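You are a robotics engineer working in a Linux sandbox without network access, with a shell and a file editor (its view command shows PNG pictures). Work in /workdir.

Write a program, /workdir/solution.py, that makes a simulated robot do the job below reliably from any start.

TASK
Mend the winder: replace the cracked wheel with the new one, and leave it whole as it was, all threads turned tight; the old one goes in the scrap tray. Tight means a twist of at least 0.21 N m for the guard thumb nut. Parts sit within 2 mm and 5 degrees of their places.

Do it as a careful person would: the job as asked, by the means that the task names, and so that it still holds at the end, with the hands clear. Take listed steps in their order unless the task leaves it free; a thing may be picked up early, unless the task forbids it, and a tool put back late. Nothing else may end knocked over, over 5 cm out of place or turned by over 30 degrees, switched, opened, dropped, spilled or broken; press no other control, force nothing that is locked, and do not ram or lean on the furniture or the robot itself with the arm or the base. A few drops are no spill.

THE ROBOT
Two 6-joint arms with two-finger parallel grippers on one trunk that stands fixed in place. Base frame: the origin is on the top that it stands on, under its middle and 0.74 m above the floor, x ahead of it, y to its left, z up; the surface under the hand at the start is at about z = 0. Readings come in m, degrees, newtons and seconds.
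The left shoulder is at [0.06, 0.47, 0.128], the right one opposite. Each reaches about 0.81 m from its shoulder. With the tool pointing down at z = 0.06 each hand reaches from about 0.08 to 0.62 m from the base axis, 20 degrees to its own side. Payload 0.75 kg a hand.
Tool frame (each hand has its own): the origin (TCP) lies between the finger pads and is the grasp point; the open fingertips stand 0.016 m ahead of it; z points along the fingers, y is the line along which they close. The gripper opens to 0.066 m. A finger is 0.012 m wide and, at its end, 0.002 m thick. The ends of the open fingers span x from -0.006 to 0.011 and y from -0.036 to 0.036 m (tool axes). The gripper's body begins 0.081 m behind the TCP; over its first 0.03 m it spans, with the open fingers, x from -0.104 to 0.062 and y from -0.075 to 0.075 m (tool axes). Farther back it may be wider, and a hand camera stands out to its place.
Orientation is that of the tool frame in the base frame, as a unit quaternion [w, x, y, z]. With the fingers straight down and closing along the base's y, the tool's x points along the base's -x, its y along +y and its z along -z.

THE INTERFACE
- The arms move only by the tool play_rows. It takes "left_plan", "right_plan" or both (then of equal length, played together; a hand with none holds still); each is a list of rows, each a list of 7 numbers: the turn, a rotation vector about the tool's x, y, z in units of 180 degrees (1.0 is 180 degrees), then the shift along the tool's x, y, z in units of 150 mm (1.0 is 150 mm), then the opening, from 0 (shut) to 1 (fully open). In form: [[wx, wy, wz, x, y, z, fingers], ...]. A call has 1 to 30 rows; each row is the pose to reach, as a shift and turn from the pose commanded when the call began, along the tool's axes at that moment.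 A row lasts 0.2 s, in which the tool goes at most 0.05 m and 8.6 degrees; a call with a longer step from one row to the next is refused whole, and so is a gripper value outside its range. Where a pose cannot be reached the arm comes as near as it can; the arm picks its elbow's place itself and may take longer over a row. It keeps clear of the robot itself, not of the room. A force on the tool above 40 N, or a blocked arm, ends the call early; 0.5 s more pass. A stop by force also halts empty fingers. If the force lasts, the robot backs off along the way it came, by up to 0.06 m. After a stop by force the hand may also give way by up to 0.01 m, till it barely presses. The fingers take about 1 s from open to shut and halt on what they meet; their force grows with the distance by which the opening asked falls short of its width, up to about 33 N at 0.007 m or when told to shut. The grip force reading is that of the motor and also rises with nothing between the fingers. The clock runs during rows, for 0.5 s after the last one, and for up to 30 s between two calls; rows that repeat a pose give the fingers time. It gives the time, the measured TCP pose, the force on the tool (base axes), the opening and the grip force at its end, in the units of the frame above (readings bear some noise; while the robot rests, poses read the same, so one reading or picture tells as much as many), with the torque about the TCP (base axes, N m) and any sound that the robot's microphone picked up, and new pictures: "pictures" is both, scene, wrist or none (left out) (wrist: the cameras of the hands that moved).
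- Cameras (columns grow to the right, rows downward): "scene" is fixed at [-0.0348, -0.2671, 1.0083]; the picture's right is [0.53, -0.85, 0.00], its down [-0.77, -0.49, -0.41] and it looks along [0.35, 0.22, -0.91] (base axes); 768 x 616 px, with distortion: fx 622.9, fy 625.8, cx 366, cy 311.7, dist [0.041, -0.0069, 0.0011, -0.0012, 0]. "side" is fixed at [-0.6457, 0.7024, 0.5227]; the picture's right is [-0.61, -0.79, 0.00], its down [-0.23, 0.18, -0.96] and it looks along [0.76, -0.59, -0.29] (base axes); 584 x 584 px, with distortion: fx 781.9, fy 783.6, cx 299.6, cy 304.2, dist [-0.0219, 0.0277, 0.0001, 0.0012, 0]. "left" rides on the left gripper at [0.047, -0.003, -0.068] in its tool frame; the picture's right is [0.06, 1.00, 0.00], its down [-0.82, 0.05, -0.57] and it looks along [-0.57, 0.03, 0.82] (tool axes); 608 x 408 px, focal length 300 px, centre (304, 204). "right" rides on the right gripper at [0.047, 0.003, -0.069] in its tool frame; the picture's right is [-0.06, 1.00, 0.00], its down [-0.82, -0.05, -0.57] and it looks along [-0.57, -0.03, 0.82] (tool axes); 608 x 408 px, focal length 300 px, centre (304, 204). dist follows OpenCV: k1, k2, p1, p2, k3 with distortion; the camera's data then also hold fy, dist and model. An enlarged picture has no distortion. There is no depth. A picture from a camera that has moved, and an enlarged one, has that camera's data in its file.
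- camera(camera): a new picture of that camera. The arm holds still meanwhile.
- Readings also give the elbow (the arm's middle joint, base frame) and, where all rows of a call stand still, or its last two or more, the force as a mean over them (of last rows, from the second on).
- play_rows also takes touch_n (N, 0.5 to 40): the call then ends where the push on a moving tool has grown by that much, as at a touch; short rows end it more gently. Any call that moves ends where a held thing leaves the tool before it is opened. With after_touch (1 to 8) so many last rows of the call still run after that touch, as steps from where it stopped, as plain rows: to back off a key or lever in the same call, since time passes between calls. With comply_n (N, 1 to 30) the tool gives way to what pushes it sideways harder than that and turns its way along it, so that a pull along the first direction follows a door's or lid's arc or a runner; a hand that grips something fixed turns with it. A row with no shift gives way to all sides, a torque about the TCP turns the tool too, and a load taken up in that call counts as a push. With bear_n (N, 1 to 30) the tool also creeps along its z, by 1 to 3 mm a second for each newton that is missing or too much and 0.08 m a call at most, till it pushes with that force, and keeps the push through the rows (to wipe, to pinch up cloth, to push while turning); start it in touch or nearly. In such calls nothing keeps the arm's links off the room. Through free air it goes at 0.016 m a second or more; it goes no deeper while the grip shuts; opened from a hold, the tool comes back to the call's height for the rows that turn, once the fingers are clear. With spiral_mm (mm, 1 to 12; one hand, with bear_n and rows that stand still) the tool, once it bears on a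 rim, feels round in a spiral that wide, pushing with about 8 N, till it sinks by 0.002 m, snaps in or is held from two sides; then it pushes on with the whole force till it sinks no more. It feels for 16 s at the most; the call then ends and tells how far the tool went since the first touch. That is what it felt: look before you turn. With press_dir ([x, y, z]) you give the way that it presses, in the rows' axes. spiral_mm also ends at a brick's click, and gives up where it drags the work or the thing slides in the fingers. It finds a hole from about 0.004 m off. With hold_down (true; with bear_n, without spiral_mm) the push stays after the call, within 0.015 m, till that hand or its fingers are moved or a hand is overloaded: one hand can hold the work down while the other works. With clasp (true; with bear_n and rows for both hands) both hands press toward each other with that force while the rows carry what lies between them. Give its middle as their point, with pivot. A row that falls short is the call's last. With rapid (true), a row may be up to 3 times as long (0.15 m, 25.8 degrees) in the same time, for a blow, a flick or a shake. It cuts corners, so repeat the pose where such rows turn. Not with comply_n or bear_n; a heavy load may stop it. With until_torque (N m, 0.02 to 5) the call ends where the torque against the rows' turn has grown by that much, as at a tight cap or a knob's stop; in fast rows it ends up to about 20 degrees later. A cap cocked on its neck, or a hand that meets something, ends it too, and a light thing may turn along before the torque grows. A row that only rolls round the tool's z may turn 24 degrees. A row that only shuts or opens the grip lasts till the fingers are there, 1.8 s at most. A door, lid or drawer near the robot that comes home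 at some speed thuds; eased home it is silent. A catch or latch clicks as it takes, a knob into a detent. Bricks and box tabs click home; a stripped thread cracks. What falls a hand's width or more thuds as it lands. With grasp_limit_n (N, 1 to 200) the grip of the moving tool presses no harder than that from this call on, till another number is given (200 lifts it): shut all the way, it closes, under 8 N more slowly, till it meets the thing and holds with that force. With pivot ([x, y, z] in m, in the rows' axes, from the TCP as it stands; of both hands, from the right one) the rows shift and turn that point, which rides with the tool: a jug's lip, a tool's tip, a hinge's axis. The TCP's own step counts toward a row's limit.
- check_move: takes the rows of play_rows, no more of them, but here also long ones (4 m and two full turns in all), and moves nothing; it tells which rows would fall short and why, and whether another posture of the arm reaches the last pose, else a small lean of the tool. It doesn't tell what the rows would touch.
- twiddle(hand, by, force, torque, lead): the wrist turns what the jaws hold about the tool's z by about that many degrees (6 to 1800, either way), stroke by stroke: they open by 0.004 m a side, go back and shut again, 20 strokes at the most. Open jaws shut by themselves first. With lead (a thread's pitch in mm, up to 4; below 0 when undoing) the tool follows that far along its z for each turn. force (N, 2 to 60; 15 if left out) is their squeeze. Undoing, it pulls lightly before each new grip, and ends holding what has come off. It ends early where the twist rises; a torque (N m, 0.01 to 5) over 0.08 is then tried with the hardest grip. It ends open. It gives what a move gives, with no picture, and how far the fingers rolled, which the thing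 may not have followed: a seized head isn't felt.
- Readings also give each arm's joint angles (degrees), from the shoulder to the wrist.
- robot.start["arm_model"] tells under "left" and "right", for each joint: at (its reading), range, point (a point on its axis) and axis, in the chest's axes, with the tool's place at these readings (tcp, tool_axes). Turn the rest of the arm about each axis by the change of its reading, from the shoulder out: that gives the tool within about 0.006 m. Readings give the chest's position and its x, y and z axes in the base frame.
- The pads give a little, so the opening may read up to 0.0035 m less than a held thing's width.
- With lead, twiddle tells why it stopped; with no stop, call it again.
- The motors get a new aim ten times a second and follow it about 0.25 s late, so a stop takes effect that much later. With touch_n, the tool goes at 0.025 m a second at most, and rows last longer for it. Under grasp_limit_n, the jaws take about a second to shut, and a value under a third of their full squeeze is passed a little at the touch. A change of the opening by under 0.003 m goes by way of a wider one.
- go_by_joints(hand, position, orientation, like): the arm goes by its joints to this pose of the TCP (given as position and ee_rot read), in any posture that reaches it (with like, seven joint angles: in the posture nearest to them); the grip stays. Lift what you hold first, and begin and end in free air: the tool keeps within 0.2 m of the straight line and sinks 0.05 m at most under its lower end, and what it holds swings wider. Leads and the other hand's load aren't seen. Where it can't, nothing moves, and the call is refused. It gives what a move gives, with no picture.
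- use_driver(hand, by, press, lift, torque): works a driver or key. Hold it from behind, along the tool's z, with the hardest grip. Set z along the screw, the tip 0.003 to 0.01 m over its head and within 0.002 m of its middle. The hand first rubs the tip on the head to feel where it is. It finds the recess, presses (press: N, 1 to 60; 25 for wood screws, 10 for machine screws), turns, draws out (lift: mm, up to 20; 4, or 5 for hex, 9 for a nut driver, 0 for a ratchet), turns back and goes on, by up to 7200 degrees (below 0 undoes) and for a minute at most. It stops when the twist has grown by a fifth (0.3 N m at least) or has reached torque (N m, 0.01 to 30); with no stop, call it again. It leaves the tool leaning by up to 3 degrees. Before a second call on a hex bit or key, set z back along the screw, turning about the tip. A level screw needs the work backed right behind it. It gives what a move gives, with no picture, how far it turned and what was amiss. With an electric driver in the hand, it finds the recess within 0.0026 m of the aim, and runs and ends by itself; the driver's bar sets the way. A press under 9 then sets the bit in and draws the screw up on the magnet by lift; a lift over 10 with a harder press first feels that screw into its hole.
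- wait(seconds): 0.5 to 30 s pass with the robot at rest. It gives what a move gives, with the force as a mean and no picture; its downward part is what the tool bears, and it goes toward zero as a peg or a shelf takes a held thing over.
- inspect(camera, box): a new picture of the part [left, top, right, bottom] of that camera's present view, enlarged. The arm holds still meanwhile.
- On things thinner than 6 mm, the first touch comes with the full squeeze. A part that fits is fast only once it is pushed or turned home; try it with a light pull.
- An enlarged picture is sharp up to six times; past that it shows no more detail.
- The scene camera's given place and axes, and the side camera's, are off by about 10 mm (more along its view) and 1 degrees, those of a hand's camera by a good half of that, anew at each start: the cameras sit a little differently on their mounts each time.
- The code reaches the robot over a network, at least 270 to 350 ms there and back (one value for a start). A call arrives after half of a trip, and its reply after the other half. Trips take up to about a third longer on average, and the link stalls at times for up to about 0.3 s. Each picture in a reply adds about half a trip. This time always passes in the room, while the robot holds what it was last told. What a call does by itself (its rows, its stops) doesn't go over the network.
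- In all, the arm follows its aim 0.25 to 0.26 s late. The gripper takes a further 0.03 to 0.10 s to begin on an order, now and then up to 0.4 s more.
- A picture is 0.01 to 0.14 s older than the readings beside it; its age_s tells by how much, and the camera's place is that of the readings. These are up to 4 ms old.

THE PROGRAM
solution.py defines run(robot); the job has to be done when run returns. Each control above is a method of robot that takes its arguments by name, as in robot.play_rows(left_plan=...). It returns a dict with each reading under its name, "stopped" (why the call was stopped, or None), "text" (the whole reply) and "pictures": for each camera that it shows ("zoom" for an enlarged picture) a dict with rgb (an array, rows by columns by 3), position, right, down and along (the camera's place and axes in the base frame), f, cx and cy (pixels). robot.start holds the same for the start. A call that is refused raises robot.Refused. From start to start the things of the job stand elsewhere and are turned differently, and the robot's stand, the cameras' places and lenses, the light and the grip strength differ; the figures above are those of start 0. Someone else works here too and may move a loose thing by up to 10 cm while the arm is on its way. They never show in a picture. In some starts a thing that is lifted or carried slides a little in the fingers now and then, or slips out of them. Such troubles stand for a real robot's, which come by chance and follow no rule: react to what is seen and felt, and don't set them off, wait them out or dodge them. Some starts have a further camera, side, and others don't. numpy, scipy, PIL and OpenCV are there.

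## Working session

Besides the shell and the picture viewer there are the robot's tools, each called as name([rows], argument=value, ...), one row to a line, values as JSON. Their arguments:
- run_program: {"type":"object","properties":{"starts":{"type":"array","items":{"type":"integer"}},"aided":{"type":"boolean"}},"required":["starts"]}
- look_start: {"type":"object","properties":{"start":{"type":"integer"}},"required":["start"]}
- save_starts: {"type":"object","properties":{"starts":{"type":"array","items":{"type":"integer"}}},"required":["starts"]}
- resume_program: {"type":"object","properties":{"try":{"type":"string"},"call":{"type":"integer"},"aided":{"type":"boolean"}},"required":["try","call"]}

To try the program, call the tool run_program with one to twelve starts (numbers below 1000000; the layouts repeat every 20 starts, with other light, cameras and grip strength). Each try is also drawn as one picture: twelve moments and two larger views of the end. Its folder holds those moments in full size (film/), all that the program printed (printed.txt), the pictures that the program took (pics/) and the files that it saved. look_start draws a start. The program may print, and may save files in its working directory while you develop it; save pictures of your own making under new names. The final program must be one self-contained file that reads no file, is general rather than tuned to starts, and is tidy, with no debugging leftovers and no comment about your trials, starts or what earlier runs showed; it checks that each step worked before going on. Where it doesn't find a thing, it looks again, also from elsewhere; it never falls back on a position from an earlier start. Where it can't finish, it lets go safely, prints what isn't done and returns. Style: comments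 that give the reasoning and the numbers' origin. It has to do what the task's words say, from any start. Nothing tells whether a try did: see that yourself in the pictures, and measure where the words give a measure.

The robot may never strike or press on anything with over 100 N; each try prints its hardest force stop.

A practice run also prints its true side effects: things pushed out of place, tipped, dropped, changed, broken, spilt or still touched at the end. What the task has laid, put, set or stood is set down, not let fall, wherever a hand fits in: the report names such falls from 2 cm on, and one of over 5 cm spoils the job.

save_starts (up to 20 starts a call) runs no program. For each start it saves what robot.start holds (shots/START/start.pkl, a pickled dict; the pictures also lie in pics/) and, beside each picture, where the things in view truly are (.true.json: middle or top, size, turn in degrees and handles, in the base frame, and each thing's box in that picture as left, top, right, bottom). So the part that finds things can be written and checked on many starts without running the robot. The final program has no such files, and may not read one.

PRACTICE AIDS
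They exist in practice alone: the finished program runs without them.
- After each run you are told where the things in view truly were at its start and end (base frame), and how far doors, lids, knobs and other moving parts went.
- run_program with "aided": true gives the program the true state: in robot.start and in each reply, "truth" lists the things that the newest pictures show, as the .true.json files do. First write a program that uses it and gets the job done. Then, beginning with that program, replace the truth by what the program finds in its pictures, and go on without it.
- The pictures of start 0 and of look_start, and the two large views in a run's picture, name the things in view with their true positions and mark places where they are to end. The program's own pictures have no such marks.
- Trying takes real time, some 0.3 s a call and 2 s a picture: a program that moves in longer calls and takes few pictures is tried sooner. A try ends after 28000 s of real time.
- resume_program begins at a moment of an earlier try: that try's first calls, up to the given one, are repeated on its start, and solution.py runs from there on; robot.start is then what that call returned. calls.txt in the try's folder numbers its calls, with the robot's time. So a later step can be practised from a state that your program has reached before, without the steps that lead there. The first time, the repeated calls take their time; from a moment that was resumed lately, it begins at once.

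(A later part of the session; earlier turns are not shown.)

```bash
cd /workdir && ls && ls src keep dev && wc -l src/* && cat dev/build.sh && cat dev/ed.py
```

```text
__pycache__
dev
keep
pics
runs
shots
solution.py
src
start0
view
dev:
ba.py
base0.py
bear.py
build.sh
calib.py
cams.py
cast.py
diff.py
drop.py
drop2.py
drop3.py
ed.py
exp1.py
exp10.py
exp2.py
exp3.py
exp4.py
exp5.py
exp6.py
exp7.py
exp8.py
exp9.py
exp_common.py
exp_res.py
f.sh
fing.py
fing2.py
flat2.py
flatset.py
g.sh
geo0.py
geo1.py
gout.py
he.py
held2.py
heldstats.py
hooks.py
leaf.py
leaf2.py
leaf3.py
leaf4.py
lean.py
lf.py
lib.py
mast.py
mont.py
moved.py
negs.py
occl.py
occl2.py
occl3.py
occl4.py
occl5.py
occl6.py
occl7.py
pics.py
radial.py
refind.py
refit.py
replay.py
rimpics.py
scene0.py
show_starts.py
showfit.py
sights.py
slip.py
starts.py
t.sh
tilt.py
tilt2.py
top.py
tr.py
tum0.py
tum1.py
tum2.py
tum3.py
tum4.py
tum5.py
tum5show.py
tum6.py
tum7.py
tumset.py
txt.py
tyre.py
v1.py
v2.py
v3.py
v3t.py
v8.pkl
vis0.py

keep:
1035_scene.json
1035_scene.png
final_a.py
final_c.py
unused.py

src:
00_head.py
10_geometry.py
20_vision.py
30_things.py
40_arm.py
50_bench.py
60_job.py
   22 src/00_head.py
  100 src/10_geometry.py
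  300 src/20_vision.py
  267 src/30_things.py
  322 src/40_arm.py
  233 src/50_bench.py
  586 src/60_job.py
 1830 total
#!/bin/bash
# usage: build.sh            final program;  build.sh dev [RUN CALL]   with hooks (and replay)
cd /workdir; cat src/*.py > solution.py
if [ -n "$1" ]; then
  if [ -n "$2" ]; then echo "REPLAY=('$2',$3)" >> solution.py; else echo "REPLAY=None" >> solution.py; fi
  cat dev/hooks.py >> solution.py
fi
python3 -m py_compile solution.py
def sub(p,a,b,n=1):
    p='/workdir/'+p; s=open(p).read(); assert a in s,(p,a); assert n==0 or s.count(a)==n,(s.count(a),a); open(p,'w').write(s.replace(a,b))
def between(p,a,b,new):
    p='/workdir/'+p; s=open(p).read(); i=s.index(a); j=s.index(b,i) if b else len(s); open(p,'w').write(s[:i]+new+s[j:])
```

```bash
cd /workdir && grep -n "share - 0.15\|def find_part\|def fits\|def changed\|black\|self.latest\|misses\|missed" src/*.py
```

```text
src/20_vision.py:39:def black(h, s, v):
src/20_vision.py:59:def changed(h, s, v):
src/30_things.py:90:        self.missed = []  # where it was thought to be and couldn't be picked up
src/30_things.py:95:            self.missed.append(self.pose.p)
src/30_things.py:118:    def fits(self, view, guess):
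src/30_things.py:128:            yield pose, (share - 0.15) * (pose.R[2, 2] > 0.55)  # with more freedom, anything fits better
src/40_arm.py:29:                              np.tile(outward, (count, 1)), black, but(black)))
src/50_bench.py:110:        """The grey and black parts that lie about could pass for one another."""
src/50_bench.py:146:    def find_part(self, look, part):
src/50_bench.py:153:        misses = sum(across(spots - place) < 0.015 for place in part.missed)
src/50_bench.py:154:        spots = spots[(self.from_leaflet(spots) > 0.004) & (misses < 3)]
src/60_job.py:293:        arm.load, part.pose, part.missed, self.approaches = part, None, [], 0
src/60_job.py:464:            raise Mishap("the fingers missed the nut")
```

```bash
cd /workdir && cat src/00_head.py src/20_vision.py src/30_things.py
```

```text
"""Mend the bobbin winder.

The spindle carries, from the top, a thumb nut, a guard and the cracked wheel.
The nut is unscrewed, it and the guard are set aside, the cracked wheel is laid
in the scrap tray, and the new wheel, the guard and the nut go back on.

The scene camera finds things roughly, by their colours. The hand's camera then
fits their known outlines, which gives their poses to a fraction of a millimetre.
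Each step looks at its result; after a slip or a miss, the part is sought and
the step begun again. Lengths are in metres and angles in degrees.
"""

import re
from contextlib import suppress
from functools import cached_property
from itertools import islice

import cv2
import numpy as np
from scipy.ndimage import gaussian_filter, gaussian_filter1d
from scipy.spatial.transform import Rotation

# ---------------------------------------------------------------- seeing
# A colour is a function of hue (degrees), saturation and brightness (0..255)
# that gives 0..1. The things' hues are: guard and spool 3, bench 30, wheel hub
# 43, winder body and paper 55 (pale), tray 218. The ramps leave room for a
# camera's colour cast, for shade and for the lamp's glare.

WOOD_RGB = np.array([120, 90, 58])


def ramp(x, zero, one):
    return np.clip((x - zero) / (one - zero), 0, 1)


def red(h, s, v):
    return ramp(abs(h - 1), 21, 13) * ramp(s, 0.12, 0.25) * ramp(v, 20, 35)


def wood(h, s, v):
    return ramp(h, 10, 18) * ramp(h, 52, 43) * ramp(s, 0.18, 0.32) * ramp(v, 25, 40)


def cream(h, s, v):
    return ramp(h, 28, 38) * ramp(h, 130, 100) * ramp(s, 0.46, 0.36) * ramp(v, 60, 90)


def paper(h, s, v):
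    return ramp(s, 0.4, 0.3) * ramp(v, 80, 110)


def steel(h, s, v):
    return ramp(s, 0.32, 0.2) * ramp(v, 35, 50)


def yellow(h, s, v):
    """Brass, which the lamp's glare turns white."""
    return np.maximum(ramp(h, 30, 36) * ramp(h, 64, 56) * ramp(s, 0.35, 0.5) * ramp(v, 30, 50), ramp(v, 215, 240))


def black(h, s, v):
    return ramp(v * (1 + 2 * ramp(s, 0.25, 0.6)), 125, 85)


def new_tyre(h, s, v):
    return ramp(s, 0.45, 0.3) * ramp(v, 105, 75)


def old_tyre(h, s, v):
    return ramp(s, 0.42, 0.28) * ramp(v, 30, 50)


def blue(h, s, v):
    return ramp(abs(h - 218), 35, 20) * ramp(s, 0.15, 0.3)


def anything(h, s, v):
    return np.ones_like(v)


def changed(h, s, v):
    """Nothing is, till View.compare has shown otherwise."""
    return np.zeros_like(v)


def but(colour):
    return lambda h, s, v: 1 - colour(h, s, v)


def hue_sat_val(rgb):
    h, s, v = cv2.split(cv2.cvtColor(rgb, cv2.COLOR_RGB2HSV))
    return (h + 60) % 360 - 60, s, v


class View:
    """A picture, freed of distortion, and the pose of the camera that took it."""

    def __init__(self, picture, gains=1.0):
        rgb = picture["rgb"]
        self.focal = np.array([picture["f"], picture.get("fy", picture["f"])], float)
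        self.middle = np.array([picture["cx"], picture["cy"]], float) - 0.5
        if np.any(picture.get("dist", 0)):
            lens = np.diag([*self.focal, 1.0])
            lens[:2, 2] = self.middle
            rgb = cv2.undistort(rgb, lens, np.array(picture["dist"], float))
        self.rgb = (rgb * gains).astype(np.float32)
        self.size = np.array(rgb.shape[1::-1])
        axes = np.c_[picture["right"], picture["down"], picture["along"]]
        self.pose = Pose(picture["position"], Rotation.from_matrix(axes).as_matrix())
        self.masked = np.zeros(rgb.shape[:2], np.uint8)
        self.layers = {}

    def project(self, points):
        q = self.pose.into(points)
        return q[..., :2] / np.maximum(q[..., 2:], 1e-3) * self.focal + self.middle

    def pixels(self, uv):
        """Row and column of each image point, and whether it is in plain view."""
        col, row = np.moveaxis(np.clip(np.rint(uv), 0, self.size - 1).astype(int), -1, 0)
        inside = np.all((uv > 3) & (uv < self.size - 4), axis=-1)
        return row, col, inside & (self.masked[row, col] == 0)

    def colour_at(self, points):
        row, col, seen = self.pixels(self.project(points))
        return np.median(self.rgb[row, col][seen], 0) if seen.any() else np.zeros(3)

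    def fill(self, image, points, value):
        """Paint over where this convex body shows. It is cut off just before the lens."""
        ahead = self.pose.into(points)[:, 2] - 0.01
        front, back = ahead > 0, ahead <= 0
        share = ahead[front, None, None] / (ahead[front, None, None] - ahead[back, None])
        cuts = points[front, None] + share * (points[back] - points[front, None])
        if front.any():
            uv = self.project(np.vstack([points[front], cuts.reshape(-1, 3)]))
            cv2.fillPoly(image, [cv2.convexHull(uv.astype(np.int32))], value)

    def mask(self, points):
        """Leave out what lies behind this convex body."""
        self.fill(self.masked, points, 1)

    def compare(self, earlier):
        """Note where this picture differs from an earlier one. Grain gives 0.02, shadows 0.2, a part 0.4 or more."""
        difference = gaussian_filter(np.log((self.rgb + 20) / (earlier.rgb + 20)), (1, 1, 0))
        self.layers[changed] = ramp(np.linalg.norm(difference, axis=2), 0.05, 0.3)

    def scan(self, marks, spots, axes=np.eye(3)):
        """How well (0..1) a thing would match the picture at each of these spots.

        marks lists colours with the thing's points that must show them. Points
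        out of view don't count, but a colour needs a third of its points in view.
        """
        score = np.ones(len(spots))
        for colour, points in marks:
            if colour not in self.layers:
                self.layers[colour] = colour(*hue_sat_val(cv2.blur(self.rgb, (2, 2))))
            left = np.flatnonzero(score > 0.25)
            row, col, seen = self.pixels(self.project(spots[left, None] + points @ axes.T))
            hits = (self.layers[colour][row, col] * seen).sum(1)
            score[score <= 0.25] = 0
            score[left] *= hits / np.maximum(seen.sum(1), len(points) / 3)
        return score

    def candidates(self, marks, spots, yaws=(0,), count=4, odds=1.0):
        """The best matching poses, at least 2 cm apart, with their scores. odds favours some spots."""
        scores = np.array([self.scan(marks, spots, spin(yaw)) for yaw in yaws]) * odds
        score, found = scores.max(0), []
        while len(found) < count and np.any(score > 0.3):
            best = score.argmax()
            found.append((Pose(spots[best], spin(yaws[scores[:, best].argmax()])), score[best]))
            score = score * (across(spots - spots[best]) > 0.02)
        return found

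    def box_round(self, point, radius):
        """The part of the picture that holds this ball, at most six times enlarged."""
        half_height = radius * self.focal[1] / np.linalg.norm(point - self.pose.p)
        half = self.size / 2 * np.clip(2 * half_height / self.size[1], 1 / 6, 1)
        middle = np.clip(self.project(point), half, self.size - half)
        return [int(round(edge)) for edge in (*(middle - half), *(middle + half))]

    def edges(self, points, along, outward, inner, outer, reach):
        """Seek the edge between two colours across an outline, up to reach pixels off.

        Gives the edge's image points, their normals, which were in view and which found.
        """
        uv = self.project(points)
        tangent = unit(self.project(points + 1e-4 * along) - uv)
        normal = tangent[:, ::-1] * [1, -1]
        normal *= np.sign(((self.project(points + 1e-4 * outward) - uv) * normal).sum(1))[:, None]
        beside = 5  # colours are judged this many half pixels off an edge, clear of its blur
        steps = np.arange(-2 * reach - beside, 2 * reach + beside + 1) / 2
        line = uv[:, None] + steps[:, None] * normal[:, None]
        profile = sum(cv2.remap(self.rgb, (line + k * tangent[:, None]).astype(np.float32), None,
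                                cv2.INTER_LINEAR, borderMode=cv2.BORDER_REPLICATE)
                      for k in (-1, 0, 1)) / 3
        slope = np.linalg.norm(gaussian_filter1d(profile, 1.4, axis=1, order=1), axis=2)
        hsv = hue_sat_val(profile)
        match = np.roll(inner(*hsv), beside, 1) * np.roll(outer(*hsv), -beside, 1)
        peak = (slope >= np.roll(slope, 1, 1)) & (slope > np.roll(slope, -1, 1))
        score = slope * match * (peak & (match > 0.25)) * (1 - 0.5 * (steps / (reach + 1)) ** 2)
        best = score[:, beside:-beside].argmax(1) + beside
        each = np.arange(len(best))
        # Blur mixes light, not grey levels: the true edge is where the light changes fastest.
        light = np.linalg.norm(gaussian_filter1d(profile ** 2.2, 1.4, axis=1, order=1), axis=2)
        top = best + light[each[:, None], best[:, None] + [-2, -1, 0, 1, 2]].argmax(1) - 2
        a, b, c = (light[each, top + k] for k in (-1, 0, 1))
        offset = steps[top] + np.clip(0.25 * (a - c) / np.minimum(a - 2 * b + c, -1e-6), -0.5, 0.5)
        edge = uv + offset[:, None] * normal
        seen = self.pixels(uv)[2]
        return edge, normal, seen, seen & self.pixels(edge)[2] & (score[each, best] > 1.0)

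    @cached_property
    def slopes(self):
        """Squared as complex numbers, the slopes of light and dark edges point the same way."""
        slope = (gaussian_filter(self.rgb, (1.5, 1.5, 0), (0, 1, 0))
                 + 1j * gaussian_filter(self.rgb, (1.5, 1.5, 0), (1, 0, 0)))
        return (slope ** 2).sum(2) / ((abs(slope) ** 2).sum(2) + 20)

    def agreement(self, outline, pose, shifts=np.zeros((1, 3))):
        """For each shift, how well the outline runs along edges: 1 if all of it does, about 0 by chance."""
        stretches = outline(pose.into(self.pose.p))
        points, along = (np.vstack([s[k] for s in stretches]) @ pose.R.T for k in (0, 1))
        points += pose.p
        tangent = unit(self.project(points + 1e-4 * along) - self.project(points)) @ [1, 1j]
        row, col, seen = self.pixels(self.project(points + shifts[:, None]))
        return -((self.slopes[row, col] / tangent ** 2).real * seen).sum(1) / np.maximum(seen.sum(1), len(points) / 2)

    def snap(self, outline, guess, doubt):
        """Shift a thing by up to twice the doubt, to where most of its outline runs along edges."""
        sideways, deep = np.linspace(-2, 2, 41), np.linspace(-2, 2, 9)
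        shifts = grid(sideways, sideways, deep) @ swing(UP, guess.p - self.pose.p).T * np.max(doubt)
        score = self.agreement(outline, guess, shifts) - 0.01 * ((shifts / doubt) ** 2).sum(1)
        return guess.shifted(shifts[score.argmax()])

    def fit(self, outline, guess, shift_doubt, turn_doubt, snap=False):
        """Move a thing from its guessed pose till its outline lies on the picture's edges.

        outline(eye) lists, as seen from eye in the thing's frame, stretches of
        (points, along, outward, inner colour, outer colour). The doubts (m and
        degrees, for all or each axis) say how firmly the guess holds. Small things,
        whose edges crowd, are best snapped first. Gives the pose and the share of
        the visible outline that was found in its place.
        """
        doubt = np.r_[np.ones(3) * shift_doubt, np.ones(3) * np.radians(turn_doubt)]
        scale = self.focal[0] / np.linalg.norm(guess.p - self.pose.p)  # pixels a metre
        pose = self.snap(outline, guess, shift_doubt) if snap else guess
        reach = 6 if snap else int(2.5 * doubt[:3].max() * scale)
        for reach in [r for r in (reach, reach // 2, reach // 2, reach // 4) if r > 3] + [3, 3]:
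            stretches = [s for s in outline(pose.into(self.pose.p)) if len(s[0])]
            points = np.vstack([s[0] for s in stretches])
            edge, normal, seen, found = map(np.concatenate, zip(*(
                self.edges(pose.out(p), t @ pose.R.T, n @ pose.R.T, inner, outer, reach)
                for p, t, n, inner, outer in stretches)))
            for leniency in np.geomspace(reach / 2, reach / 6, 5):
                world = pose.out(points)
                uv = self.project(world)
                miss = ((uv - edge) * normal).sum(1)
                gain = np.stack([((self.project(world + 1e-5 * axis) - uv) * normal).sum(1) / 1e-5
                                 for axis in np.eye(3)], 1)
                slopes = np.c_[gain, np.cross(world - pose.p, gain)] * doubt
                weight = found / (1 + (miss / leniency) ** 2) ** 2
                strayed = np.r_[pose.p - guess.p, rotvec_of(pose.R @ guess.R.T)] / doubt
                step = -doubt * np.linalg.solve((slopes.T * weight) @ slopes + np.eye(6),
                                                slopes.T @ (weight * miss) + strayed)
                pose = Pose(pose.p + step[:3], turn(step[3:]) @ pose.R)
        in_place = found & (abs(miss) < max(1.2, 0.0003 * scale))  # no edge is quite sharp
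        return pose, in_place.sum() / max(seen.sum(), 30)


class Camera:
    def __init__(self, robot, name):
        self.robot, self.name, self.gains = robot, name, 1.0
        self.lens = View(robot.start["pictures"][name])

    def look(self, point=None, radius=None):
        """A new picture: the whole one, or that ball enlarged."""
        if point is None:
            return View(self.robot.camera(camera=self.name)["pictures"][self.name], self.gains)
        box = self.lens.box_round(point, radius)
        return View(self.robot.inspect(camera=self.name, box=box)["pictures"]["zoom"], self.gains)

    def balance(self, view, bench_points):
        """Undo a strong colour cast, judged by points that mostly show the bench."""
        cast = np.log(view.colour_at(bench_points) / WOOD_RGB + 1e-3)
        if np.ptp(cast) > 0.3:  # grain and sheen account for up to 0.15
            self.gains = self.gains * np.exp(0.85 * (cast.mean() - cast))  # sheen makes it look stronger


def rim(radius, z, inner, outer, eye=None, arc=(0, 180), middle=(0, 0), count=72):
    """Outline of a level circle; given eye, only its stretch within so many degrees of the eye's side."""
    outward = circle(1.0, 0.0, count)
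    if eye is not None:
        off = abs(wrap(np.arange(count) * 360 / count - bearing(eye - [*middle, 0])))
        outward = outward[(off >= arc[0]) & (off <= arc[1])]
    return radius * outward + [*middle, z], np.cross(UP, outward), outward, inner, outer


def far_side(radius, eye, middle=(0, 0)):
    """The arc of a cylinder's top edge that stands against the background."""
    return np.degrees(np.arccos(min(radius / across(eye - [*middle, 0]), 1))), 180


def flank(start, end, radius, side, inner, outer, eye, count):
    """Outline, on the given side, of a round bar that runs from start to end."""
    start, end = np.array(start, float), np.array(end, float)
    along = unit(end - start)
    sight = eye - start - along * ((eye - start) @ along)
    sideways = unit(np.cross(along, sight))
    share = min(radius / np.linalg.norm(sight), 1.0)
    outward = unit(sight) * share + sideways * np.sign(sideways @ side) * np.sqrt(1 - share ** 2)
    return (np.linspace(start, end, count) + radius * outward,
< truncated lines 311-321 >
    return stretches

# ---------------------------------------------------------------- the things
# Sizes are measured from enlarged pictures. The winder's frame lies on the
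# bench under the spindle, with y toward the spool. The leaflet's lies in
# the middle of its footprint, with x away from its printed face.

BODY_X, BODY_Y, BODY_TOP, BODY_ROUNDING = (-0.0475, 0.0475), (-0.0798, 0.120), 0.0472, 0.009
SPOOL, SPOOL_RADIUS, SPOOL_TOP = (0.020, 0.0951), 0.0119, 0.0866
BOBBIN, BOBBIN_RADIUS, BOBBIN_TOP = (-0.020, -0.062), 0.0099, 0.0627
SPINDLE_TIP, PITCH, THREAD_TRAVEL = 0.0925, 0.00125, 0.0075
WALL_Y = -0.65  # the winder is screwed to the bench, and the bench stands in a corner
SEARCHED_X, SEARCHED_Y = (-0.44, 0.28), (-0.52, 0.65)  # the bench, less the hand's width along the walls
TRAY_X, TRAY_Y, TRAY_RIM, TRAY_WALL, TRAY_FLOOR = (-0.05, 0.05), (-0.065, 0.065), 0.025, 0.007, 0.004
LEAFLET_FOOT, LEAFLET_END, LEAFLET_RIDGE, LEAFLET_LEAN = 0.0965, 0.21, 0.265, 0.14
LEAFLET_FACE = unit(np.array([-LEAFLET_RIDGE, 0, LEAFLET_LEAN]))


def border(xs, ys, z, grow=0.0):
    """Points round a rectangle that is grown by that much."""
    (x0, x1), (y0, y1) = np.add(xs, (-grow, grow)), np.add(ys, (-grow, grow))
    return np.vstack([grid((x0, x1), np.linspace(y0, y1, 9), z), grid(np.linspace(x0, x1, 6)[1:-1], (y0, y1), z)])


def winder_outline(eye):
    """The body's rounded upper edges, the spool and the bobbin."""
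    r = BODY_ROUNDING
    (x0, x1), (y0, y1), z = np.add(BODY_X, (r, -r)), np.add(BODY_Y, (r, -r)), BODY_TOP - r
    stretches = []
    for start, end, side, count in (((x0, y0, z), (x0, y1, z), (-1, 0, 0), 50),
                                    ((x1, y0, z), (x1, y1, z), (1, 0, 0), 50),
                                    ((x0, y0, z), (x1, y0, z), (0, -1, 0), 25),
                                    ((x0, y1, z), (x1, y1, z), (0, 1, 0), 25)):
        if (eye - start) @ side < r:  # else the wall below this edge shows, and hides its outline
            stretches.append(flank(start, end, r, side + 0.2 * UP, cream, wood, eye, count))
    sideways = np.cross(UP, eye - [*SPOOL, 0])
    if across(sideways) > 0.03:
        stretches += [flank((*SPOOL, 0.054), (*SPOOL, 0.084), SPOOL_RADIUS, side, red, but(red), eye, 10)
                      for side in (sideways, -sideways)]
    return stretches + [rim(radius, top, colour, but(colour), eye, far_side(radius, eye, middle), middle, 36)
                        for middle, radius, top, colour in ((SPOOL, SPOOL_RADIUS, SPOOL_TOP, red),
                                                            (BOBBIN, BOBBIN_RADIUS, BOBBIN_TOP, steel))]


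def tray_outline(eye):
    corners = grid(TRAY_X, TRAY_Y, TRAY_RIM - 0.001)[[0, 1, 3, 2]]
    sides = polygon(corners, blue, [but(blue)] * 4, 20)
    return [side for side in sides if (eye - side[0][0]) @ side[2][0] < 0]


def on_leaflet(ys, heights):
    points = grid(0.0, ys, heights)
    points[:, 0] = LEAFLET_LEAN * points[:, 2] / LEAFLET_RIDGE - LEAFLET_FOOT
    return points


def leaflet_outline(eye):
    corners = on_leaflet((-LEAFLET_END, LEAFLET_END), (0.0, LEAFLET_RIDGE))[[0, 2, 3, 1]]
    return polygon(corners, paper, [wood] + [but(paper)] * 3, 30)


WINDER_MARKS = [(cream, border(BODY_X, BODY_Y, BODY_TOP, -0.008)),
                (but(cream), border(BODY_X, BODY_Y, 0.02, 0.02))]
SPOOL_MARK = (red, circle(0.007, SPOOL_TOP - 0.003, 8) + [*SPOOL, 0])
TRAY_MARKS = [(blue, border(TRAY_X, TRAY_Y, TRAY_RIM, -0.008)),
              (but(blue), border(TRAY_X, TRAY_Y, 0.015, 0.012))]
LEAFLET_MARKS = [(paper, on_leaflet(np.linspace(-0.195, 0.195, 9), (0.015, 0.12))),
                 (wood, grid(-LEAFLET_FOOT - 0.015, np.linspace(-0.2, 0.2, 12))),
                 (but(paper), on_leaflet((-0.23, 0.23), (0.01, 0.04, 0.08, 0.14, 0.2))),
                 (paper, on_leaflet((-0.195, 0.195), (0.04, 0.08, 0.14, 0.2)))]

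ASKEW = 15  # degrees; a part that sits in the fingers at more of a slant is set down and gripped anew
SURE = 0.8  # the share of a part's outline that shows only if it lies just so


class Part:
    """A round part of the stack. Its frame lies in the middle of its top face."""

    name = radius = height = seated_top = colour = marks = None
    insets = None  # the radii of the circles that show on its top and its bottom face
    bore = None    # how far the bore reaches down from the top face
    bite = None    # how far the frame lies beyond the TCP in a grasp
    shares = (0.45, SURE)  # of its outline, with which it may be there and needs no other fit; other things give 0.3
    knurled = upside_down = handled = False

    def __init__(self):
        self.widths = (2 * self.radius, 2 * self.radius)  # between the fingers, at least and at most
        self.opening = min(2 * self.radius + 0.016, FULL_OPENING)
        self.framing = 2.2 * self.radius  # how far round it an enlarged picture reaches
        self.pose = None  # where it was last seen or left; None while in a hand or out of sight
        self.missed = []  # where it was thought to be and couldn't be picked up
        self.rests = []   # where it has been set aside

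    def forget(self):
        if self.pose:
            self.missed.append(self.pose.p)
            self.pose = None

    @cached_property
    def tumbled(self):
        return Tumbled(self)

    def hull(self, margin=0.001):
        return np.vstack([circle(self.radius + margin, z, 24) for z in (margin, -self.height)])

    def level(self, held):
        """Given how it sits in the tool frame: the frame there that is to be level when it is set down."""
        axis = held.R[:, 2]
        if angle_between(axis, -UP) > ASKEW:  # its top face comes as nearly up as the hand can lean
            lean = np.clip(np.arctan2(-axis[0], -axis[2]), *np.radians(LEANS))
            axis = -np.array([np.sin(lean), 0, np.cos(lean)])
        return Pose(held.p, swing(-UP, axis) @ FINGERS_DOWN)

    def wrench(self, closing):
        """0 if pads that close along this line meet its band square on, 1 if on its faces, more if they twist it."""
        along = (closing @ self.pose.R[:, 2]) ** 2
        return 10 * abs(closing[2]) + along + 10 * along * (1 - along)

    def fits(self, view, guess):
        """Poses that it may have near this one, each with how well it fits. Once handled, it may lean on something."""
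        start, turn_doubt = (guess, 8) if angle_between(guess.R[:, 2], UP) > ASKEW else (Pose(guess.p), 1.5)
        for doubt in (0.003, 0.006):
            pose, share = view.fit(self.outline, start, doubt, turn_doubt, snap=True)
            yield pose, share * (abs(pose.p[2] - guess.p[2]) < 2.5 * doubt)
        for yaw in range(0, 360, 60) if self.handled and not self.knurled else ():
            pose = Pose(guess.p, spin(yaw) @ turn([0, 0.5, 0]))
            for doubt in (0.02, 0.008, 0.003):
                pose, share = view.fit(self.outline, pose, doubt, 15)
            yield pose, (share - 0.15) * (pose.R[2, 2] > 0.55)  # with more freedom, anything fits better

    def make_out(self, view, guess):
        """Its exact pose, if this enlarged picture shows its shape and size near the guess."""
        best, (fair, sure) = None, self.shares
        for pose, share in self.fits(view, guess):
            if share > fair and self.recognise(view, pose):
                best, fair = pose, share
                if share > sure:
                    break
        return best

    def recognise(self, view, pose):
        """Whether what has this outline is the part."""
        return True

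    def perches(self):
        """Where it may be on the spindle, in the winder's frame. A ring slides on, but a cup can hang askew."""
        aside = np.linspace(-0.02, 0.02, 11) if self.bore < self.height else 0.0
        return grid(aside, aside, np.arange(self.seated_top, SPINDLE_TIP + self.bore, 0.002))


class Nut(Part):
    name, radius, height, bore, seated_top, bite = "thumb nut", 0.015, 0.015, 0.015, 0.087, 0.0055
    colour, insets, shares, knurled = staticmethod(steel), (0.0054, 0.0054), (0.55, 0.55), True
    marks = [(steel, np.vstack([circle(0.008), circle(0.012)])), (but(steel), circle(0.0205, -0.004, 16))]

    def outline(self, eye):
        return [rim(0.0143, 0.0, steel, anything), rim(0.0054, 0.0, anything, steel, count=24)]


class Guard(Part):
    name, radius, height, bore, seated_top, bite = "guard", 0.029, 0.026, 0.003, 0.072, -0.003
    colour, insets = staticmethod(red), (0.0045, 0.0254)
    marks = [(red, np.vstack([circle(0.021), circle(0.026)])), (but(red), circle(0.037, -0.008, 16))]

    def outline(self, eye):
        near = far_side(self.radius, eye)[0]
        return [rim(self.radius, -0.0005, red, but(red), eye, (near, 180), count=90),
                rim(self.radius, -0.0255, anything, but(red), eye, (0, near - 15), count=60)]

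    def recognise(self, view, pose):
        """It is a cup, so it also shows which way up it is: the mouth's edge scores 0.7, the plain top 0."""
        self.upside_down = view.agreement(lambda eye: [rim(self.insets[1], 0.0, anything, anything)], pose)[0] > 0.3
        return True


class Wheel(Part):
    radius, height, bore, seated_top, bite = 0.0195, 0.013, 0.013, 0.0645, 0.0065
    insets = (0.0133, 0.0133)

    def __init__(self, name, tyre):
        super().__init__()
        self.name, self.tyre, self.colour = name, tyre, tyre
        self.marks = [(yellow, circle(0.009)), (tyre, circle(0.016))]

    def outline(self, eye):
        """The hub's chamfer is lit on the near side; elsewhere it is as dark as a new tyre."""
        near = far_side(self.radius, eye)[0]
        return [rim(0.0134, 0.0, yellow, self.tyre, eye, (0, 40)),
                rim(0.0128 if self.tyre is new_tyre else 0.0133, 0.0, yellow, self.tyre, eye, (80, 180)),
                rim(self.radius, -0.0012, self.tyre, anything, eye, (near + 10, 180)),
                rim(self.radius, -0.012, self.tyre, anything, eye, (0, near - 10))]

    def recognise(self, view, pose):
        """The old tyre has gone grey: it has 0.6 to 1.4 of the picture's median brightness, the new one 0.2 to 0.6."""
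        shade = view.colour_at(pose.out(circle(0.016))).max() / np.median(view.rgb[view.masked == 0].max(1))
        return 0 < shade < 0.72 if self.tyre is new_tyre else shade > 0.58 or not self.handled


class Tumbled(Part):
    """A part that stands on its rim or leans. Its frame lies in its middle, with z toward its top face."""

    bite = 0.008  # the fingertips then clear the ground
    handled = True

    def __init__(self, part):
        self.part, self.name, self.radius, self.height = part, part.name, part.radius, part.radius
        self.marks = [(part.colour, circle(0.3 * part.height, 0.7 * part.radius)),
                      (but(part.colour), circle(1.2 * part.radius + 0.005, 0, 16))]
        super().__init__()
        self.widths, self.framing = (part.height, np.hypot(part.height, 2 * part.radius)), 0.1

    def hull(self, margin=0.001):
        return self.part.hull(margin) + UP * self.part.height / 2

    def topple(self):
        """Let go at a slant, it falls on the face that is down, unless its middle lies over its rim."""
        part, rise = self.part, self.pose.R[2, 2]
        if abs(rise) > part.height / np.hypot(part.height, 2 * part.radius):
            part.pose, part.upside_down, self.pose = Pose(at_height(self.pose.p, part.height)), rise < 0, None

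    def outline(self, eye):
        """The face that shows, and the band. A steel face mirrors the ground, and is seen only from the front."""
        part, either, sideways = self.part, (anything, anything), np.cross(UP, eye)
        face, inset = np.copysign(part.height / 2, eye[2]), part.insets[int(eye[2] < 0)]
        circles = [rim(inset, face, *either, count=max(int(1500 * inset), 12)),
                   rim(self.radius - 0.0005, face, *either, count=60)]
        if across(eye) < (0.7 * abs(eye[2]) if part.knurled else 1.2 * self.radius):
            return circles
        ends = np.outer((face - np.sign(face) * 0.0011, np.sign(face) * 0.0011 - face), UP)  # it is chamfered
        flanks = [flank(*ends, self.radius, side, *either, eye, 12) for side in (sideways, -sideways)]
        arcs = [rim(self.radius, z, *either, eye, (0, far_side(self.radius, eye)[0]), count=48) for z in ends[:, 2]]
        if not part.knurled:
            return flanks + (circles + arcs[1:] if abs(eye[2]) > part.height else arcs)
        ribs = [spin(bearing(eye) + angle) @ [self.radius, 0, 0] for angle in range(-50, 51, 25)]
        knurls = [flank(*(0.6 * ends + rib), 0.0, sideways, *either, eye, 5) for rib in ribs]
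        return circles[:1] + flanks + arcs + knurls

    def make_out(self, view, guess):
        """Try it every way round. Steel mirrors things: it has its own colour only on what is turned upward."""
        alike = self.part.insets[0] == self.part.insets[1]

        def best(poses, shifts, count):
            found = []
            for pose in poses:
                band = rim(self.radius, 0, anything, anything, pose.into(view.pose.p), (0, 60), count=24)[0]
                face = circle(0.8 * self.radius, np.copysign(self.part.height / 2, pose.R[2, 2]))
                colour = np.max([view.scan([(self.part.colour, points)], pose.p + shifts, pose.R)
                                 for points in ([band, face] if abs(pose.R[2, 2]) > 0.3 else [band])], 0)
                likely = colour >= min(0.6, colour.max())
                score = view.agreement(self.outline, pose, shifts[likely]) * colour[likely]
                score -= 0.01 * np.linalg.norm((pose.p + shifts[likely] - guess.p) / [0.01, 0.01, 0.004], axis=1)
                score -= 0.08 * min(3 * abs(pose.R[2, 2]), 1)  # it can lean only against something
                found.append((score.max(), pose.shifted(shifts[likely][score.argmax()])))
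            return sorted(found, key=lambda scored: -scored[0])[:count]

        sight = swing(UP, guess.p - view.pose.p)
        coarse, fine = np.linspace(-0.012, 0.012, 17), np.linspace(-0.001, 0.001, 5)
        found = best([Pose(guess.p, spin(yaw) @ turn([0, np.radians(tilt), 0]))
                      for yaw, tilt, _ in grid(range(0, 180 if alike else 360, 10), range(40, 141, 25))],
                     grid(coarse, coarse, 2 * coarse[::4]) @ sight.T, 5)
        shifts = grid(fine, fine, 4 * fine[::2]) @ sight.T
        for count in (3, 1):
            found = best([Pose(pose.p, spin(yaw) @ pose.R @ turn([0, np.radians(tilt), 0]))
                          for _, pose in found for yaw, tilt, _ in grid((-4, 0, 4), (-6, 0, 6))], shifts, count)
        score, pose = found[0]
        # It scores 0.4 to 0.8, but 0.3 in the shade of the hand. Which face is the top is best told by the guess.
        if score > (0.25 if np.linalg.norm(guess.p - view.pose.p) < 0.2 else 0.35):
            return pose if pose.R[:, 2] @ guess.R[:, 2] > -0.3 else pose @ Pose(R=FINGERS_DOWN)
```

```bash
cd /workdir && cat src/50_bench.py src/10_geometry.py
```

```text
# ---------------------------------------------------------------- the bench

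ROOM = 0.02  # what the hand keeps from things, where it can: it strays by up to 0.01 m
NEAR = 0.6   # a hand's camera stays under this height, and the scene camera is well above it


def outside(excess):
    """Distance from a solid, given by how much a point exceeds its bounds along each axis."""
    return np.linalg.norm(np.maximum(excess, 0), axis=-1) + np.minimum(excess.max(-1), 0)


def from_box(points, xs, ys, top):
    return outside(np.maximum([xs[0], ys[0], -1] - points, points - [xs[1], ys[1], top]))


def from_post(points, middle, radius, top):
    return outside(np.stack([across(points[..., :2] - middle[:2]) - radius, points[..., 2] - top], -1))


def patch(middle, half, step):
    """Bench points in a square."""
    steps = np.arange(-half, half + step / 2, step)
    return grid(steps, steps) + at_height(middle, 0)


def ahead(step):
    """Bench points in front of the robot."""
    return grid(np.arange(-0.05, 0.65, step), np.arange(-0.5, 0.5, step))


def standing(pose):
    """The nearest pose that stands flat on the bench."""
    return Pose(at_height(pose.p, 0), spin(bearing(pose.R[:, 0])))


class Bench:
    """What stands where. The first good picture of the winder fixes the frame for all else."""

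    def __init__(self, robot, parts):
        self.camera, self.parts = Camera(robot, "scene"), parts
        self.winder = self.leaflet = self.tray = self.overview = None

    # -- finding things

    def find_leaflet(self, view):
        """It stands ahead of the robot and shows its face; seen on edge, a streak of glare would pass for it."""
        spots = ahead(0.014)
        for guess, score in view.candidates(LEAFLET_MARKS, spots[spots[:, 0] > 0.2], range(-60, 61, 5), 8):
            pose, share = view.fit(leaflet_outline, guess, (0.015, 0.015, 0.005), (1, 1, 4))
            if view.pose.p[2] < NEAR:  # an edge or two show, which fit in many ways, so the colours count too
                share *= score
            if share > 0.5 and angle_between(pose.into(view.pose.p) + [LEAFLET_FOOT, 0, 0], LEAFLET_FACE) < 70:
                return standing(pose)

    def find_winder(self, view):
        """The spool fits at any turn, so what is hidden counts against a pose: a wrong one then gives 0.3 at most."""
        for guess, score in view.candidates([SPOOL_MARK] + WINDER_MARKS, ahead(0.005), range(-180, 180, 5)):
            shown = view.pixels(view.project(guess.out(WINDER_MARKS[0][1])))[2].mean()
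            if view.pose.p[2] < NEAR:  # its slant shows by how much the camera's tilt is misread
                pose, share = view.fit(winder_outline, guess, 0.01, 4)
                pose = Pose(view.pose.p, swing(pose.R[:, 2], UP)) @ pose.shifted(-view.pose.p)
            else:
                pose, share = view.fit(winder_outline, guess, (0.005, 0.005, 0.001), (0.3, 0.3, 4))
            if score * share * shown > 0.38:
                return standing(pose)

    def correction(self, view):
        """The move that takes the winder from where a hand's camera shows it to where it is known to stand.

        Only its body is sought: a finger may hide the spool, and the guard would then pass for it.
        """
        winder, best, fair = self.winder, None, 0.5  # shifted along its length, it gives less than that
        for guess, score in view.candidates(WINDER_MARKS, patch(winder.p, 0.07, 0.003), [bearing(winder.R[:, 0])]):
            found, share = view.fit(winder_outline, guess, 0.01, 4)
            if score * share > fair:
                best, fair = winder @ found.inverse(), score * share
        return best

    def find_tray(self, view):
        for guess, score in view.candidates(TRAY_MARKS, ahead(0.006), range(-90, 90, 10), 2):
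            pose, share = view.fit(tray_outline, guess, (0.01, 0.01, 0.005), (1, 1, 8))
            if score > 0.7 and share > 0.35:
                return standing(pose)

    def take_stock(self, view):
        """Tells whether, with this picture, the three large things have been found."""
        if self.winder:
            view.pose = (self.correction(view) or Pose()) @ view.pose
        self.leaflet = self.leaflet or self.find_leaflet(view)
        self.without_leaflet(view)
        self.winder = self.winder or self.find_winder(view)
        self.tray = self.tray or self.find_tray(view)
        return self.leaflet and self.winder and self.tray

    def without_leaflet(self, view, above=0.0):
        """Its drawings look like the parts."""
        if self.leaflet:
            ends = (-LEAFLET_END, LEAFLET_END)
            view.mask(self.leaflet.out(np.vstack([on_leaflet(ends, (above, LEAFLET_RIDGE)), grid(LEAFLET_FOOT, ends)])))
        return view

    def remember(self, stack):
        """Keep the view of the bench, with the stack painted out, to tell later what has come to lie where."""
        view = self.overview = self.without_leaflet(self.camera.look())
        body = view.colour_at(self.winder.out(border(BODY_X, BODY_Y, BODY_TOP, -0.012)))
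        view.fill(view.rgb, np.vstack([part.pose.out(part.hull(0.003)) for part in stack]), body.tolist())

    def without_lookalikes(self, view, part):
        """The grey and black parts that lie about could pass for one another."""
        for other in self.parts:
            if other.name != part.name and other.colour is not red and other.pose and not self.on_spindle(other):
                view.mask(other.pose.out(other.hull(0.003)))
        return self.without_leaflet(view, 0.04 * part.handled)  # what has rolled to its foot is seen against it

    def confirm(self, look, part, guess):
        """The part's exact pose near this guess, if it is there."""
        view = self.without_lookalikes(look(guess.p, part.framing), part)
        pose = part.make_out(view, guess)
        if pose and not (part.name == Nut.name and self.is_fitting(view, pose)):
            return self.grounded(view, part, pose) if isinstance(part, Tumbled) else pose

    def is_fitting(self, view, pose):
        """Whether the spool or the bobbin shows there; either could pass for a nut that is farther off."""
        tops = self.winder.out([(*SPOOL, SPOOL_TOP - 0.01), (*BOBBIN, BOBBIN_TOP)])
        return np.linalg.norm(np.cross(tops - pose.p, unit(pose.p - view.pose.p)), axis=1).min() < 0.013

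    def grounded(self, view, part, pose):
        """A tumbled part's distance is judged badly, so it is shifted along the line of sight to stand on the ground.

        If that takes much, or the spindle stands there, something else has passed for it.
        """
        levels, sight = self.ground(pose.p + circle(part.radius / 2), part), pose.p - view.pose.p
        foot = pose.out(part.hull(0))[:, 2].min()
        rise = np.clip(foot, levels.min() - 0.003, levels.max() + 0.006) - foot  # a hand's height is that unsure
        if abs(rise) < 0.005 + 0.05 * np.linalg.norm(sight) and across(pose.p - self.winder.p) > 0.006:
            return pose.shifted(sight / sight[2] * rise)

    def ground(self, spots, but_part):
        """The height of what a part would lie on at these spots."""
        levels = [BODY_TOP * (from_box(self.winder.into(spots), BODY_X, BODY_Y, 1) < 0),
                  TRAY_FLOOR * (from_box(self.tray.into(spots), TRAY_X, TRAY_Y, 1) < 0)]
        return np.max(levels + [part.pose.p[2] * (across(spots - part.pose.p) < part.radius)
                                for part in self.parts if part.pose and part is not but_part], 0)

    def find_part(self, look, part):
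        """Seek the part on the spindle, and wherever it has room to lie but wasn't sought thrice in vain.

        It shows by its colours or, to the scene camera, as something that wasn't there before.
        Only the latter tells the steel nut from the pale winder, or a tumbled part from other things.
        """
        spots = self.winder.out(grid(np.arange(*SEARCHED_X, 0.002), np.arange(*SEARCHED_Y, 0.002)))
        misses = sum(across(spots - place) < 0.015 for place in part.missed)
        spots = spots[(self.from_leaflet(spots) > 0.004) & (misses < 3)]
        view, cues, guesses = self.without_lookalikes(look(), part), [part.marks], []
        tumbled = isinstance(part, Tumbled)
        if look == self.camera.look:
            view.compare(self.overview)
            fresh = [(changed, np.vstack([circle(k * part.radius) for k in (0.5, 0.9)])), part.marks[0]]
            cues = [fresh] if tumbled else [fresh, part.marks]
        elif tumbled:  # other things stand farther out, and the leaflet's foot is as pale as steel
            spots = spots[(across(spots - self.winder.p) < 0.3) & (self.from_leaflet(spots) > 0.04)]
        if not tumbled:
            perches = self.winder.out(part.perches())
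            odds = 1 - 10 * across(perches - self.winder.p)
            guesses = [guess for guess, _ in view.candidates(part.marks, perches, count=1, odds=odds)]
        spots[:, 2] = self.ground(spots, part) + part.height
        odds = 1 / (1 + 1.5 * across(spots - self.winder.p))
        for marks in cues:
            guesses += [guess for guess, _ in view.candidates(marks, spots, count=20, odds=odds)
                        if self.distances(guess.p, part).min() > 0.002][:4]
        for guess in guesses:
            pose = self.confirm(look, part, guess)
            if pose:
                return pose

    def on_spindle(self, part):
        return across(part.pose.p - self.winder.p) < 0.004

    def in_tray(self, part):
        inside = from_box(self.tray.into(part.pose.p), TRAY_X, TRAY_Y, 1) < -TRAY_WALL
        return inside and part.pose.p[2] < TRAY_RIM + 0.006  # lying across the rim, it would be 0.013 m above it

    # -- keeping clear of them

    def from_leaflet(self, points):
        leaf = self.leaflet.into(points)
        return np.maximum((leaf + [LEAFLET_FOOT, 0, 0]) @ LEAFLET_FACE,
                          from_box(leaf, (-LEAFLET_FOOT, LEAFLET_FOOT), (-LEAFLET_END, LEAFLET_END), LEAFLET_RIDGE))

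    def distances(self, points, but_part=None):
        """From each solid to the points."""
        w, t = self.winder.into(points), self.tray.into(points)
        tray = from_box(t, TRAY_X, TRAY_Y, 1)
        solids = [from_box(w, BODY_X, BODY_Y, BODY_TOP),
                  from_box(w, (-0.013, 0.013), np.add(BODY_Y, (-0.022, 0.022)), 0.008),  # its screwed-down lugs
                  from_post(w, SPOOL, SPOOL_RADIUS, 0.098), from_post(w, BOBBIN, BOBBIN_RADIUS, 0.068),
                  from_post(w, (0, 0), 0.004, SPINDLE_TIP), from_post(w, (0.022, 0), 0.002, 0.062),  # a brass pin
                  outside(np.stack([np.maximum(tray, -tray - TRAY_WALL), t[..., 2] - TRAY_RIM], -1)),
                  self.from_leaflet(points) - 0.008,  # it is light, and seen only from afar
                  from_post(points, (0, 0), 0.045, 0.06), from_post(points, (0, 0), 0.03, 1),  # the robot's trunk
                  from_post(points, (0.06, 0.47), 0.11, 0.05), from_post(points, (0.06, -0.47), 0.11, 0.05)]
        return np.array(solids + [from_post(points, part.pose.p, part.radius, part.pose.p[2])
                                  for part in self.parts if part.pose and part is not but_part])

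    def crowding(self, poses, points, but_part=None):
        """For a body in each of these poses: 0 if it has room all round, 1 for each thing it touches, or more."""
        nearest = self.distances(np.array([pose.out(points) for pose in poses]), but_part).min(-1)
        return (np.maximum(1 - nearest / ROOM, 0) ** 2 + 200 * np.maximum(-nearest, 0)).sum(0)

    def near_wall(self, elbows):
        """The like for an elbow, which is 0.09 m wide."""
        gaps = self.winder.into(elbows)[:, 1] - WALL_Y - 0.045
        return np.maximum(1 - gaps / ROOM, 0) ** 2

    def free_spots(self, part, arms):
        """Places on the bare bench that these arms reach, with room round the part; the best first."""
        spots = patch(self.winder.p, 0.3, 0.01)
        room = self.distances(spots + UP * 0.01, part).min(0) - part.radius
        spots, room = spots[room > 0.012], room[room > 0.012]
        wanted = 0.08 if part.upside_down or isinstance(part, Tumbled) else 0.04  # a leaning hand needs more
        bare = self.overview.scan([(wood, np.vstack([circle(0.015), circle(0.035), circle(0.055)]))], spots)
        cost = across(spots - self.winder.p) + 3 * np.maximum(wanted - room, 0) + 0.5 * (1 - bare)
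        cost += 2 * np.maximum(0.16 - across(spots), 0)  # nearer the trunk, the hand can't turn every way
        cost += 0.1 * sum(across(spots - rest) < 0.05 for rest in part.rests)  # for a new grip, a new place
        for arm in arms:  # each keeps to its own side, which leaves the middle free for handing over
            cost += 2 * np.maximum(across(spots - arm.shoulder) - 0.45, 0)
        offered = []
        for spot in spots[np.argsort(cost)]:
            if (spot[0] > 0 and all(across(spot - other) > 0.03 for other in offered)
                    and all(arm.reaches(spot + UP * 0.09) and across(spot - arm.shoulder) > 0.25 for arm in arms)):
                offered.append(spot)
                yield spot
# ---------------------------------------------------------------- geometry

UP = np.array([0.0, 0.0, 1.0])
FINGERS_DOWN = np.diag([-1.0, 1.0, -1.0])


class Trouble(Exception):
    """A step that didn't work and that the step itself can't put right."""


class Mishap(Trouble):
    """A slip or a miss, after which the step can be begun again."""


class OutOfReach(Mishap):
    """A pose that the arm can't take, or can't get to."""


def turn(rotvec):
    return Rotation.from_rotvec(rotvec).as_matrix()


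def rotvec_of(axes):
    return Rotation.from_matrix(axes).as_rotvec()


def spin(degrees):
    return turn(UP * np.radians(degrees))


def unit(v):
    return v / np.maximum(np.linalg.norm(v, axis=-1, keepdims=True), 1e-12)


def across(v):
    """Length of the horizontal part."""
    return np.hypot(v[..., 0], v[..., 1])


def bearing(v):
    return np.degrees(np.arctan2(v[1], v[0]))


def wrap(degrees):
    return (degrees + 180) % 360 - 180


def angle_between(a, b):
    return np.degrees(np.arccos(np.clip(unit(a) @ unit(b), -1, 1)))


def swing(a, b):
    """The smallest turn that takes direction a to direction b."""
    return turn(unit(np.cross(a, b)) * np.radians(angle_between(a, b)))


def at_height(p, z):
    return np.array([p[0], p[1], z])


def circle(radius, z=0.0, count=12):
    a = np.arange(count) * 2 * np.pi / count
    return np.c_[radius * np.cos(a), radius * np.sin(a), np.full(count, z)]


def grid(xs, ys, z=0.0):
    return np.array(np.meshgrid(xs, ys, z, indexing="ij")).reshape(3, -1).T


class Pose:
    """A frame: its origin p and its axes, the columns of R."""

    def __init__(self, p=(0, 0, 0), R=np.eye(3)):
        self.p, self.R = np.array(p, float), np.array(R, float)

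    def __matmul__(self, other):
        return Pose(self.out(other.p), self.R @ other.R)

    def inverse(self):
        return Pose(-self.R.T @ self.p, self.R.T)

    def out(self, points):
        return np.asarray(points) @ self.R.T + self.p

    def into(self, points):
        return (np.asarray(points) - self.p) @ self.R

    def shifted(self, by):
        return Pose(self.p + by, self.R)


def upright(R):
    """These tool axes, swung till the fingers point straight down."""
    return swing(R[:, 2], -UP) @ R


def pointing_down(p, yaw, lean=0):
    """A pose of the tool. It leans about the fingers' closing line; a lean above 0 takes the camera's side down."""
    return Pose(p, spin(yaw) @ FINGERS_DOWN @ turn([0, -np.radians(lean), 0]))
```

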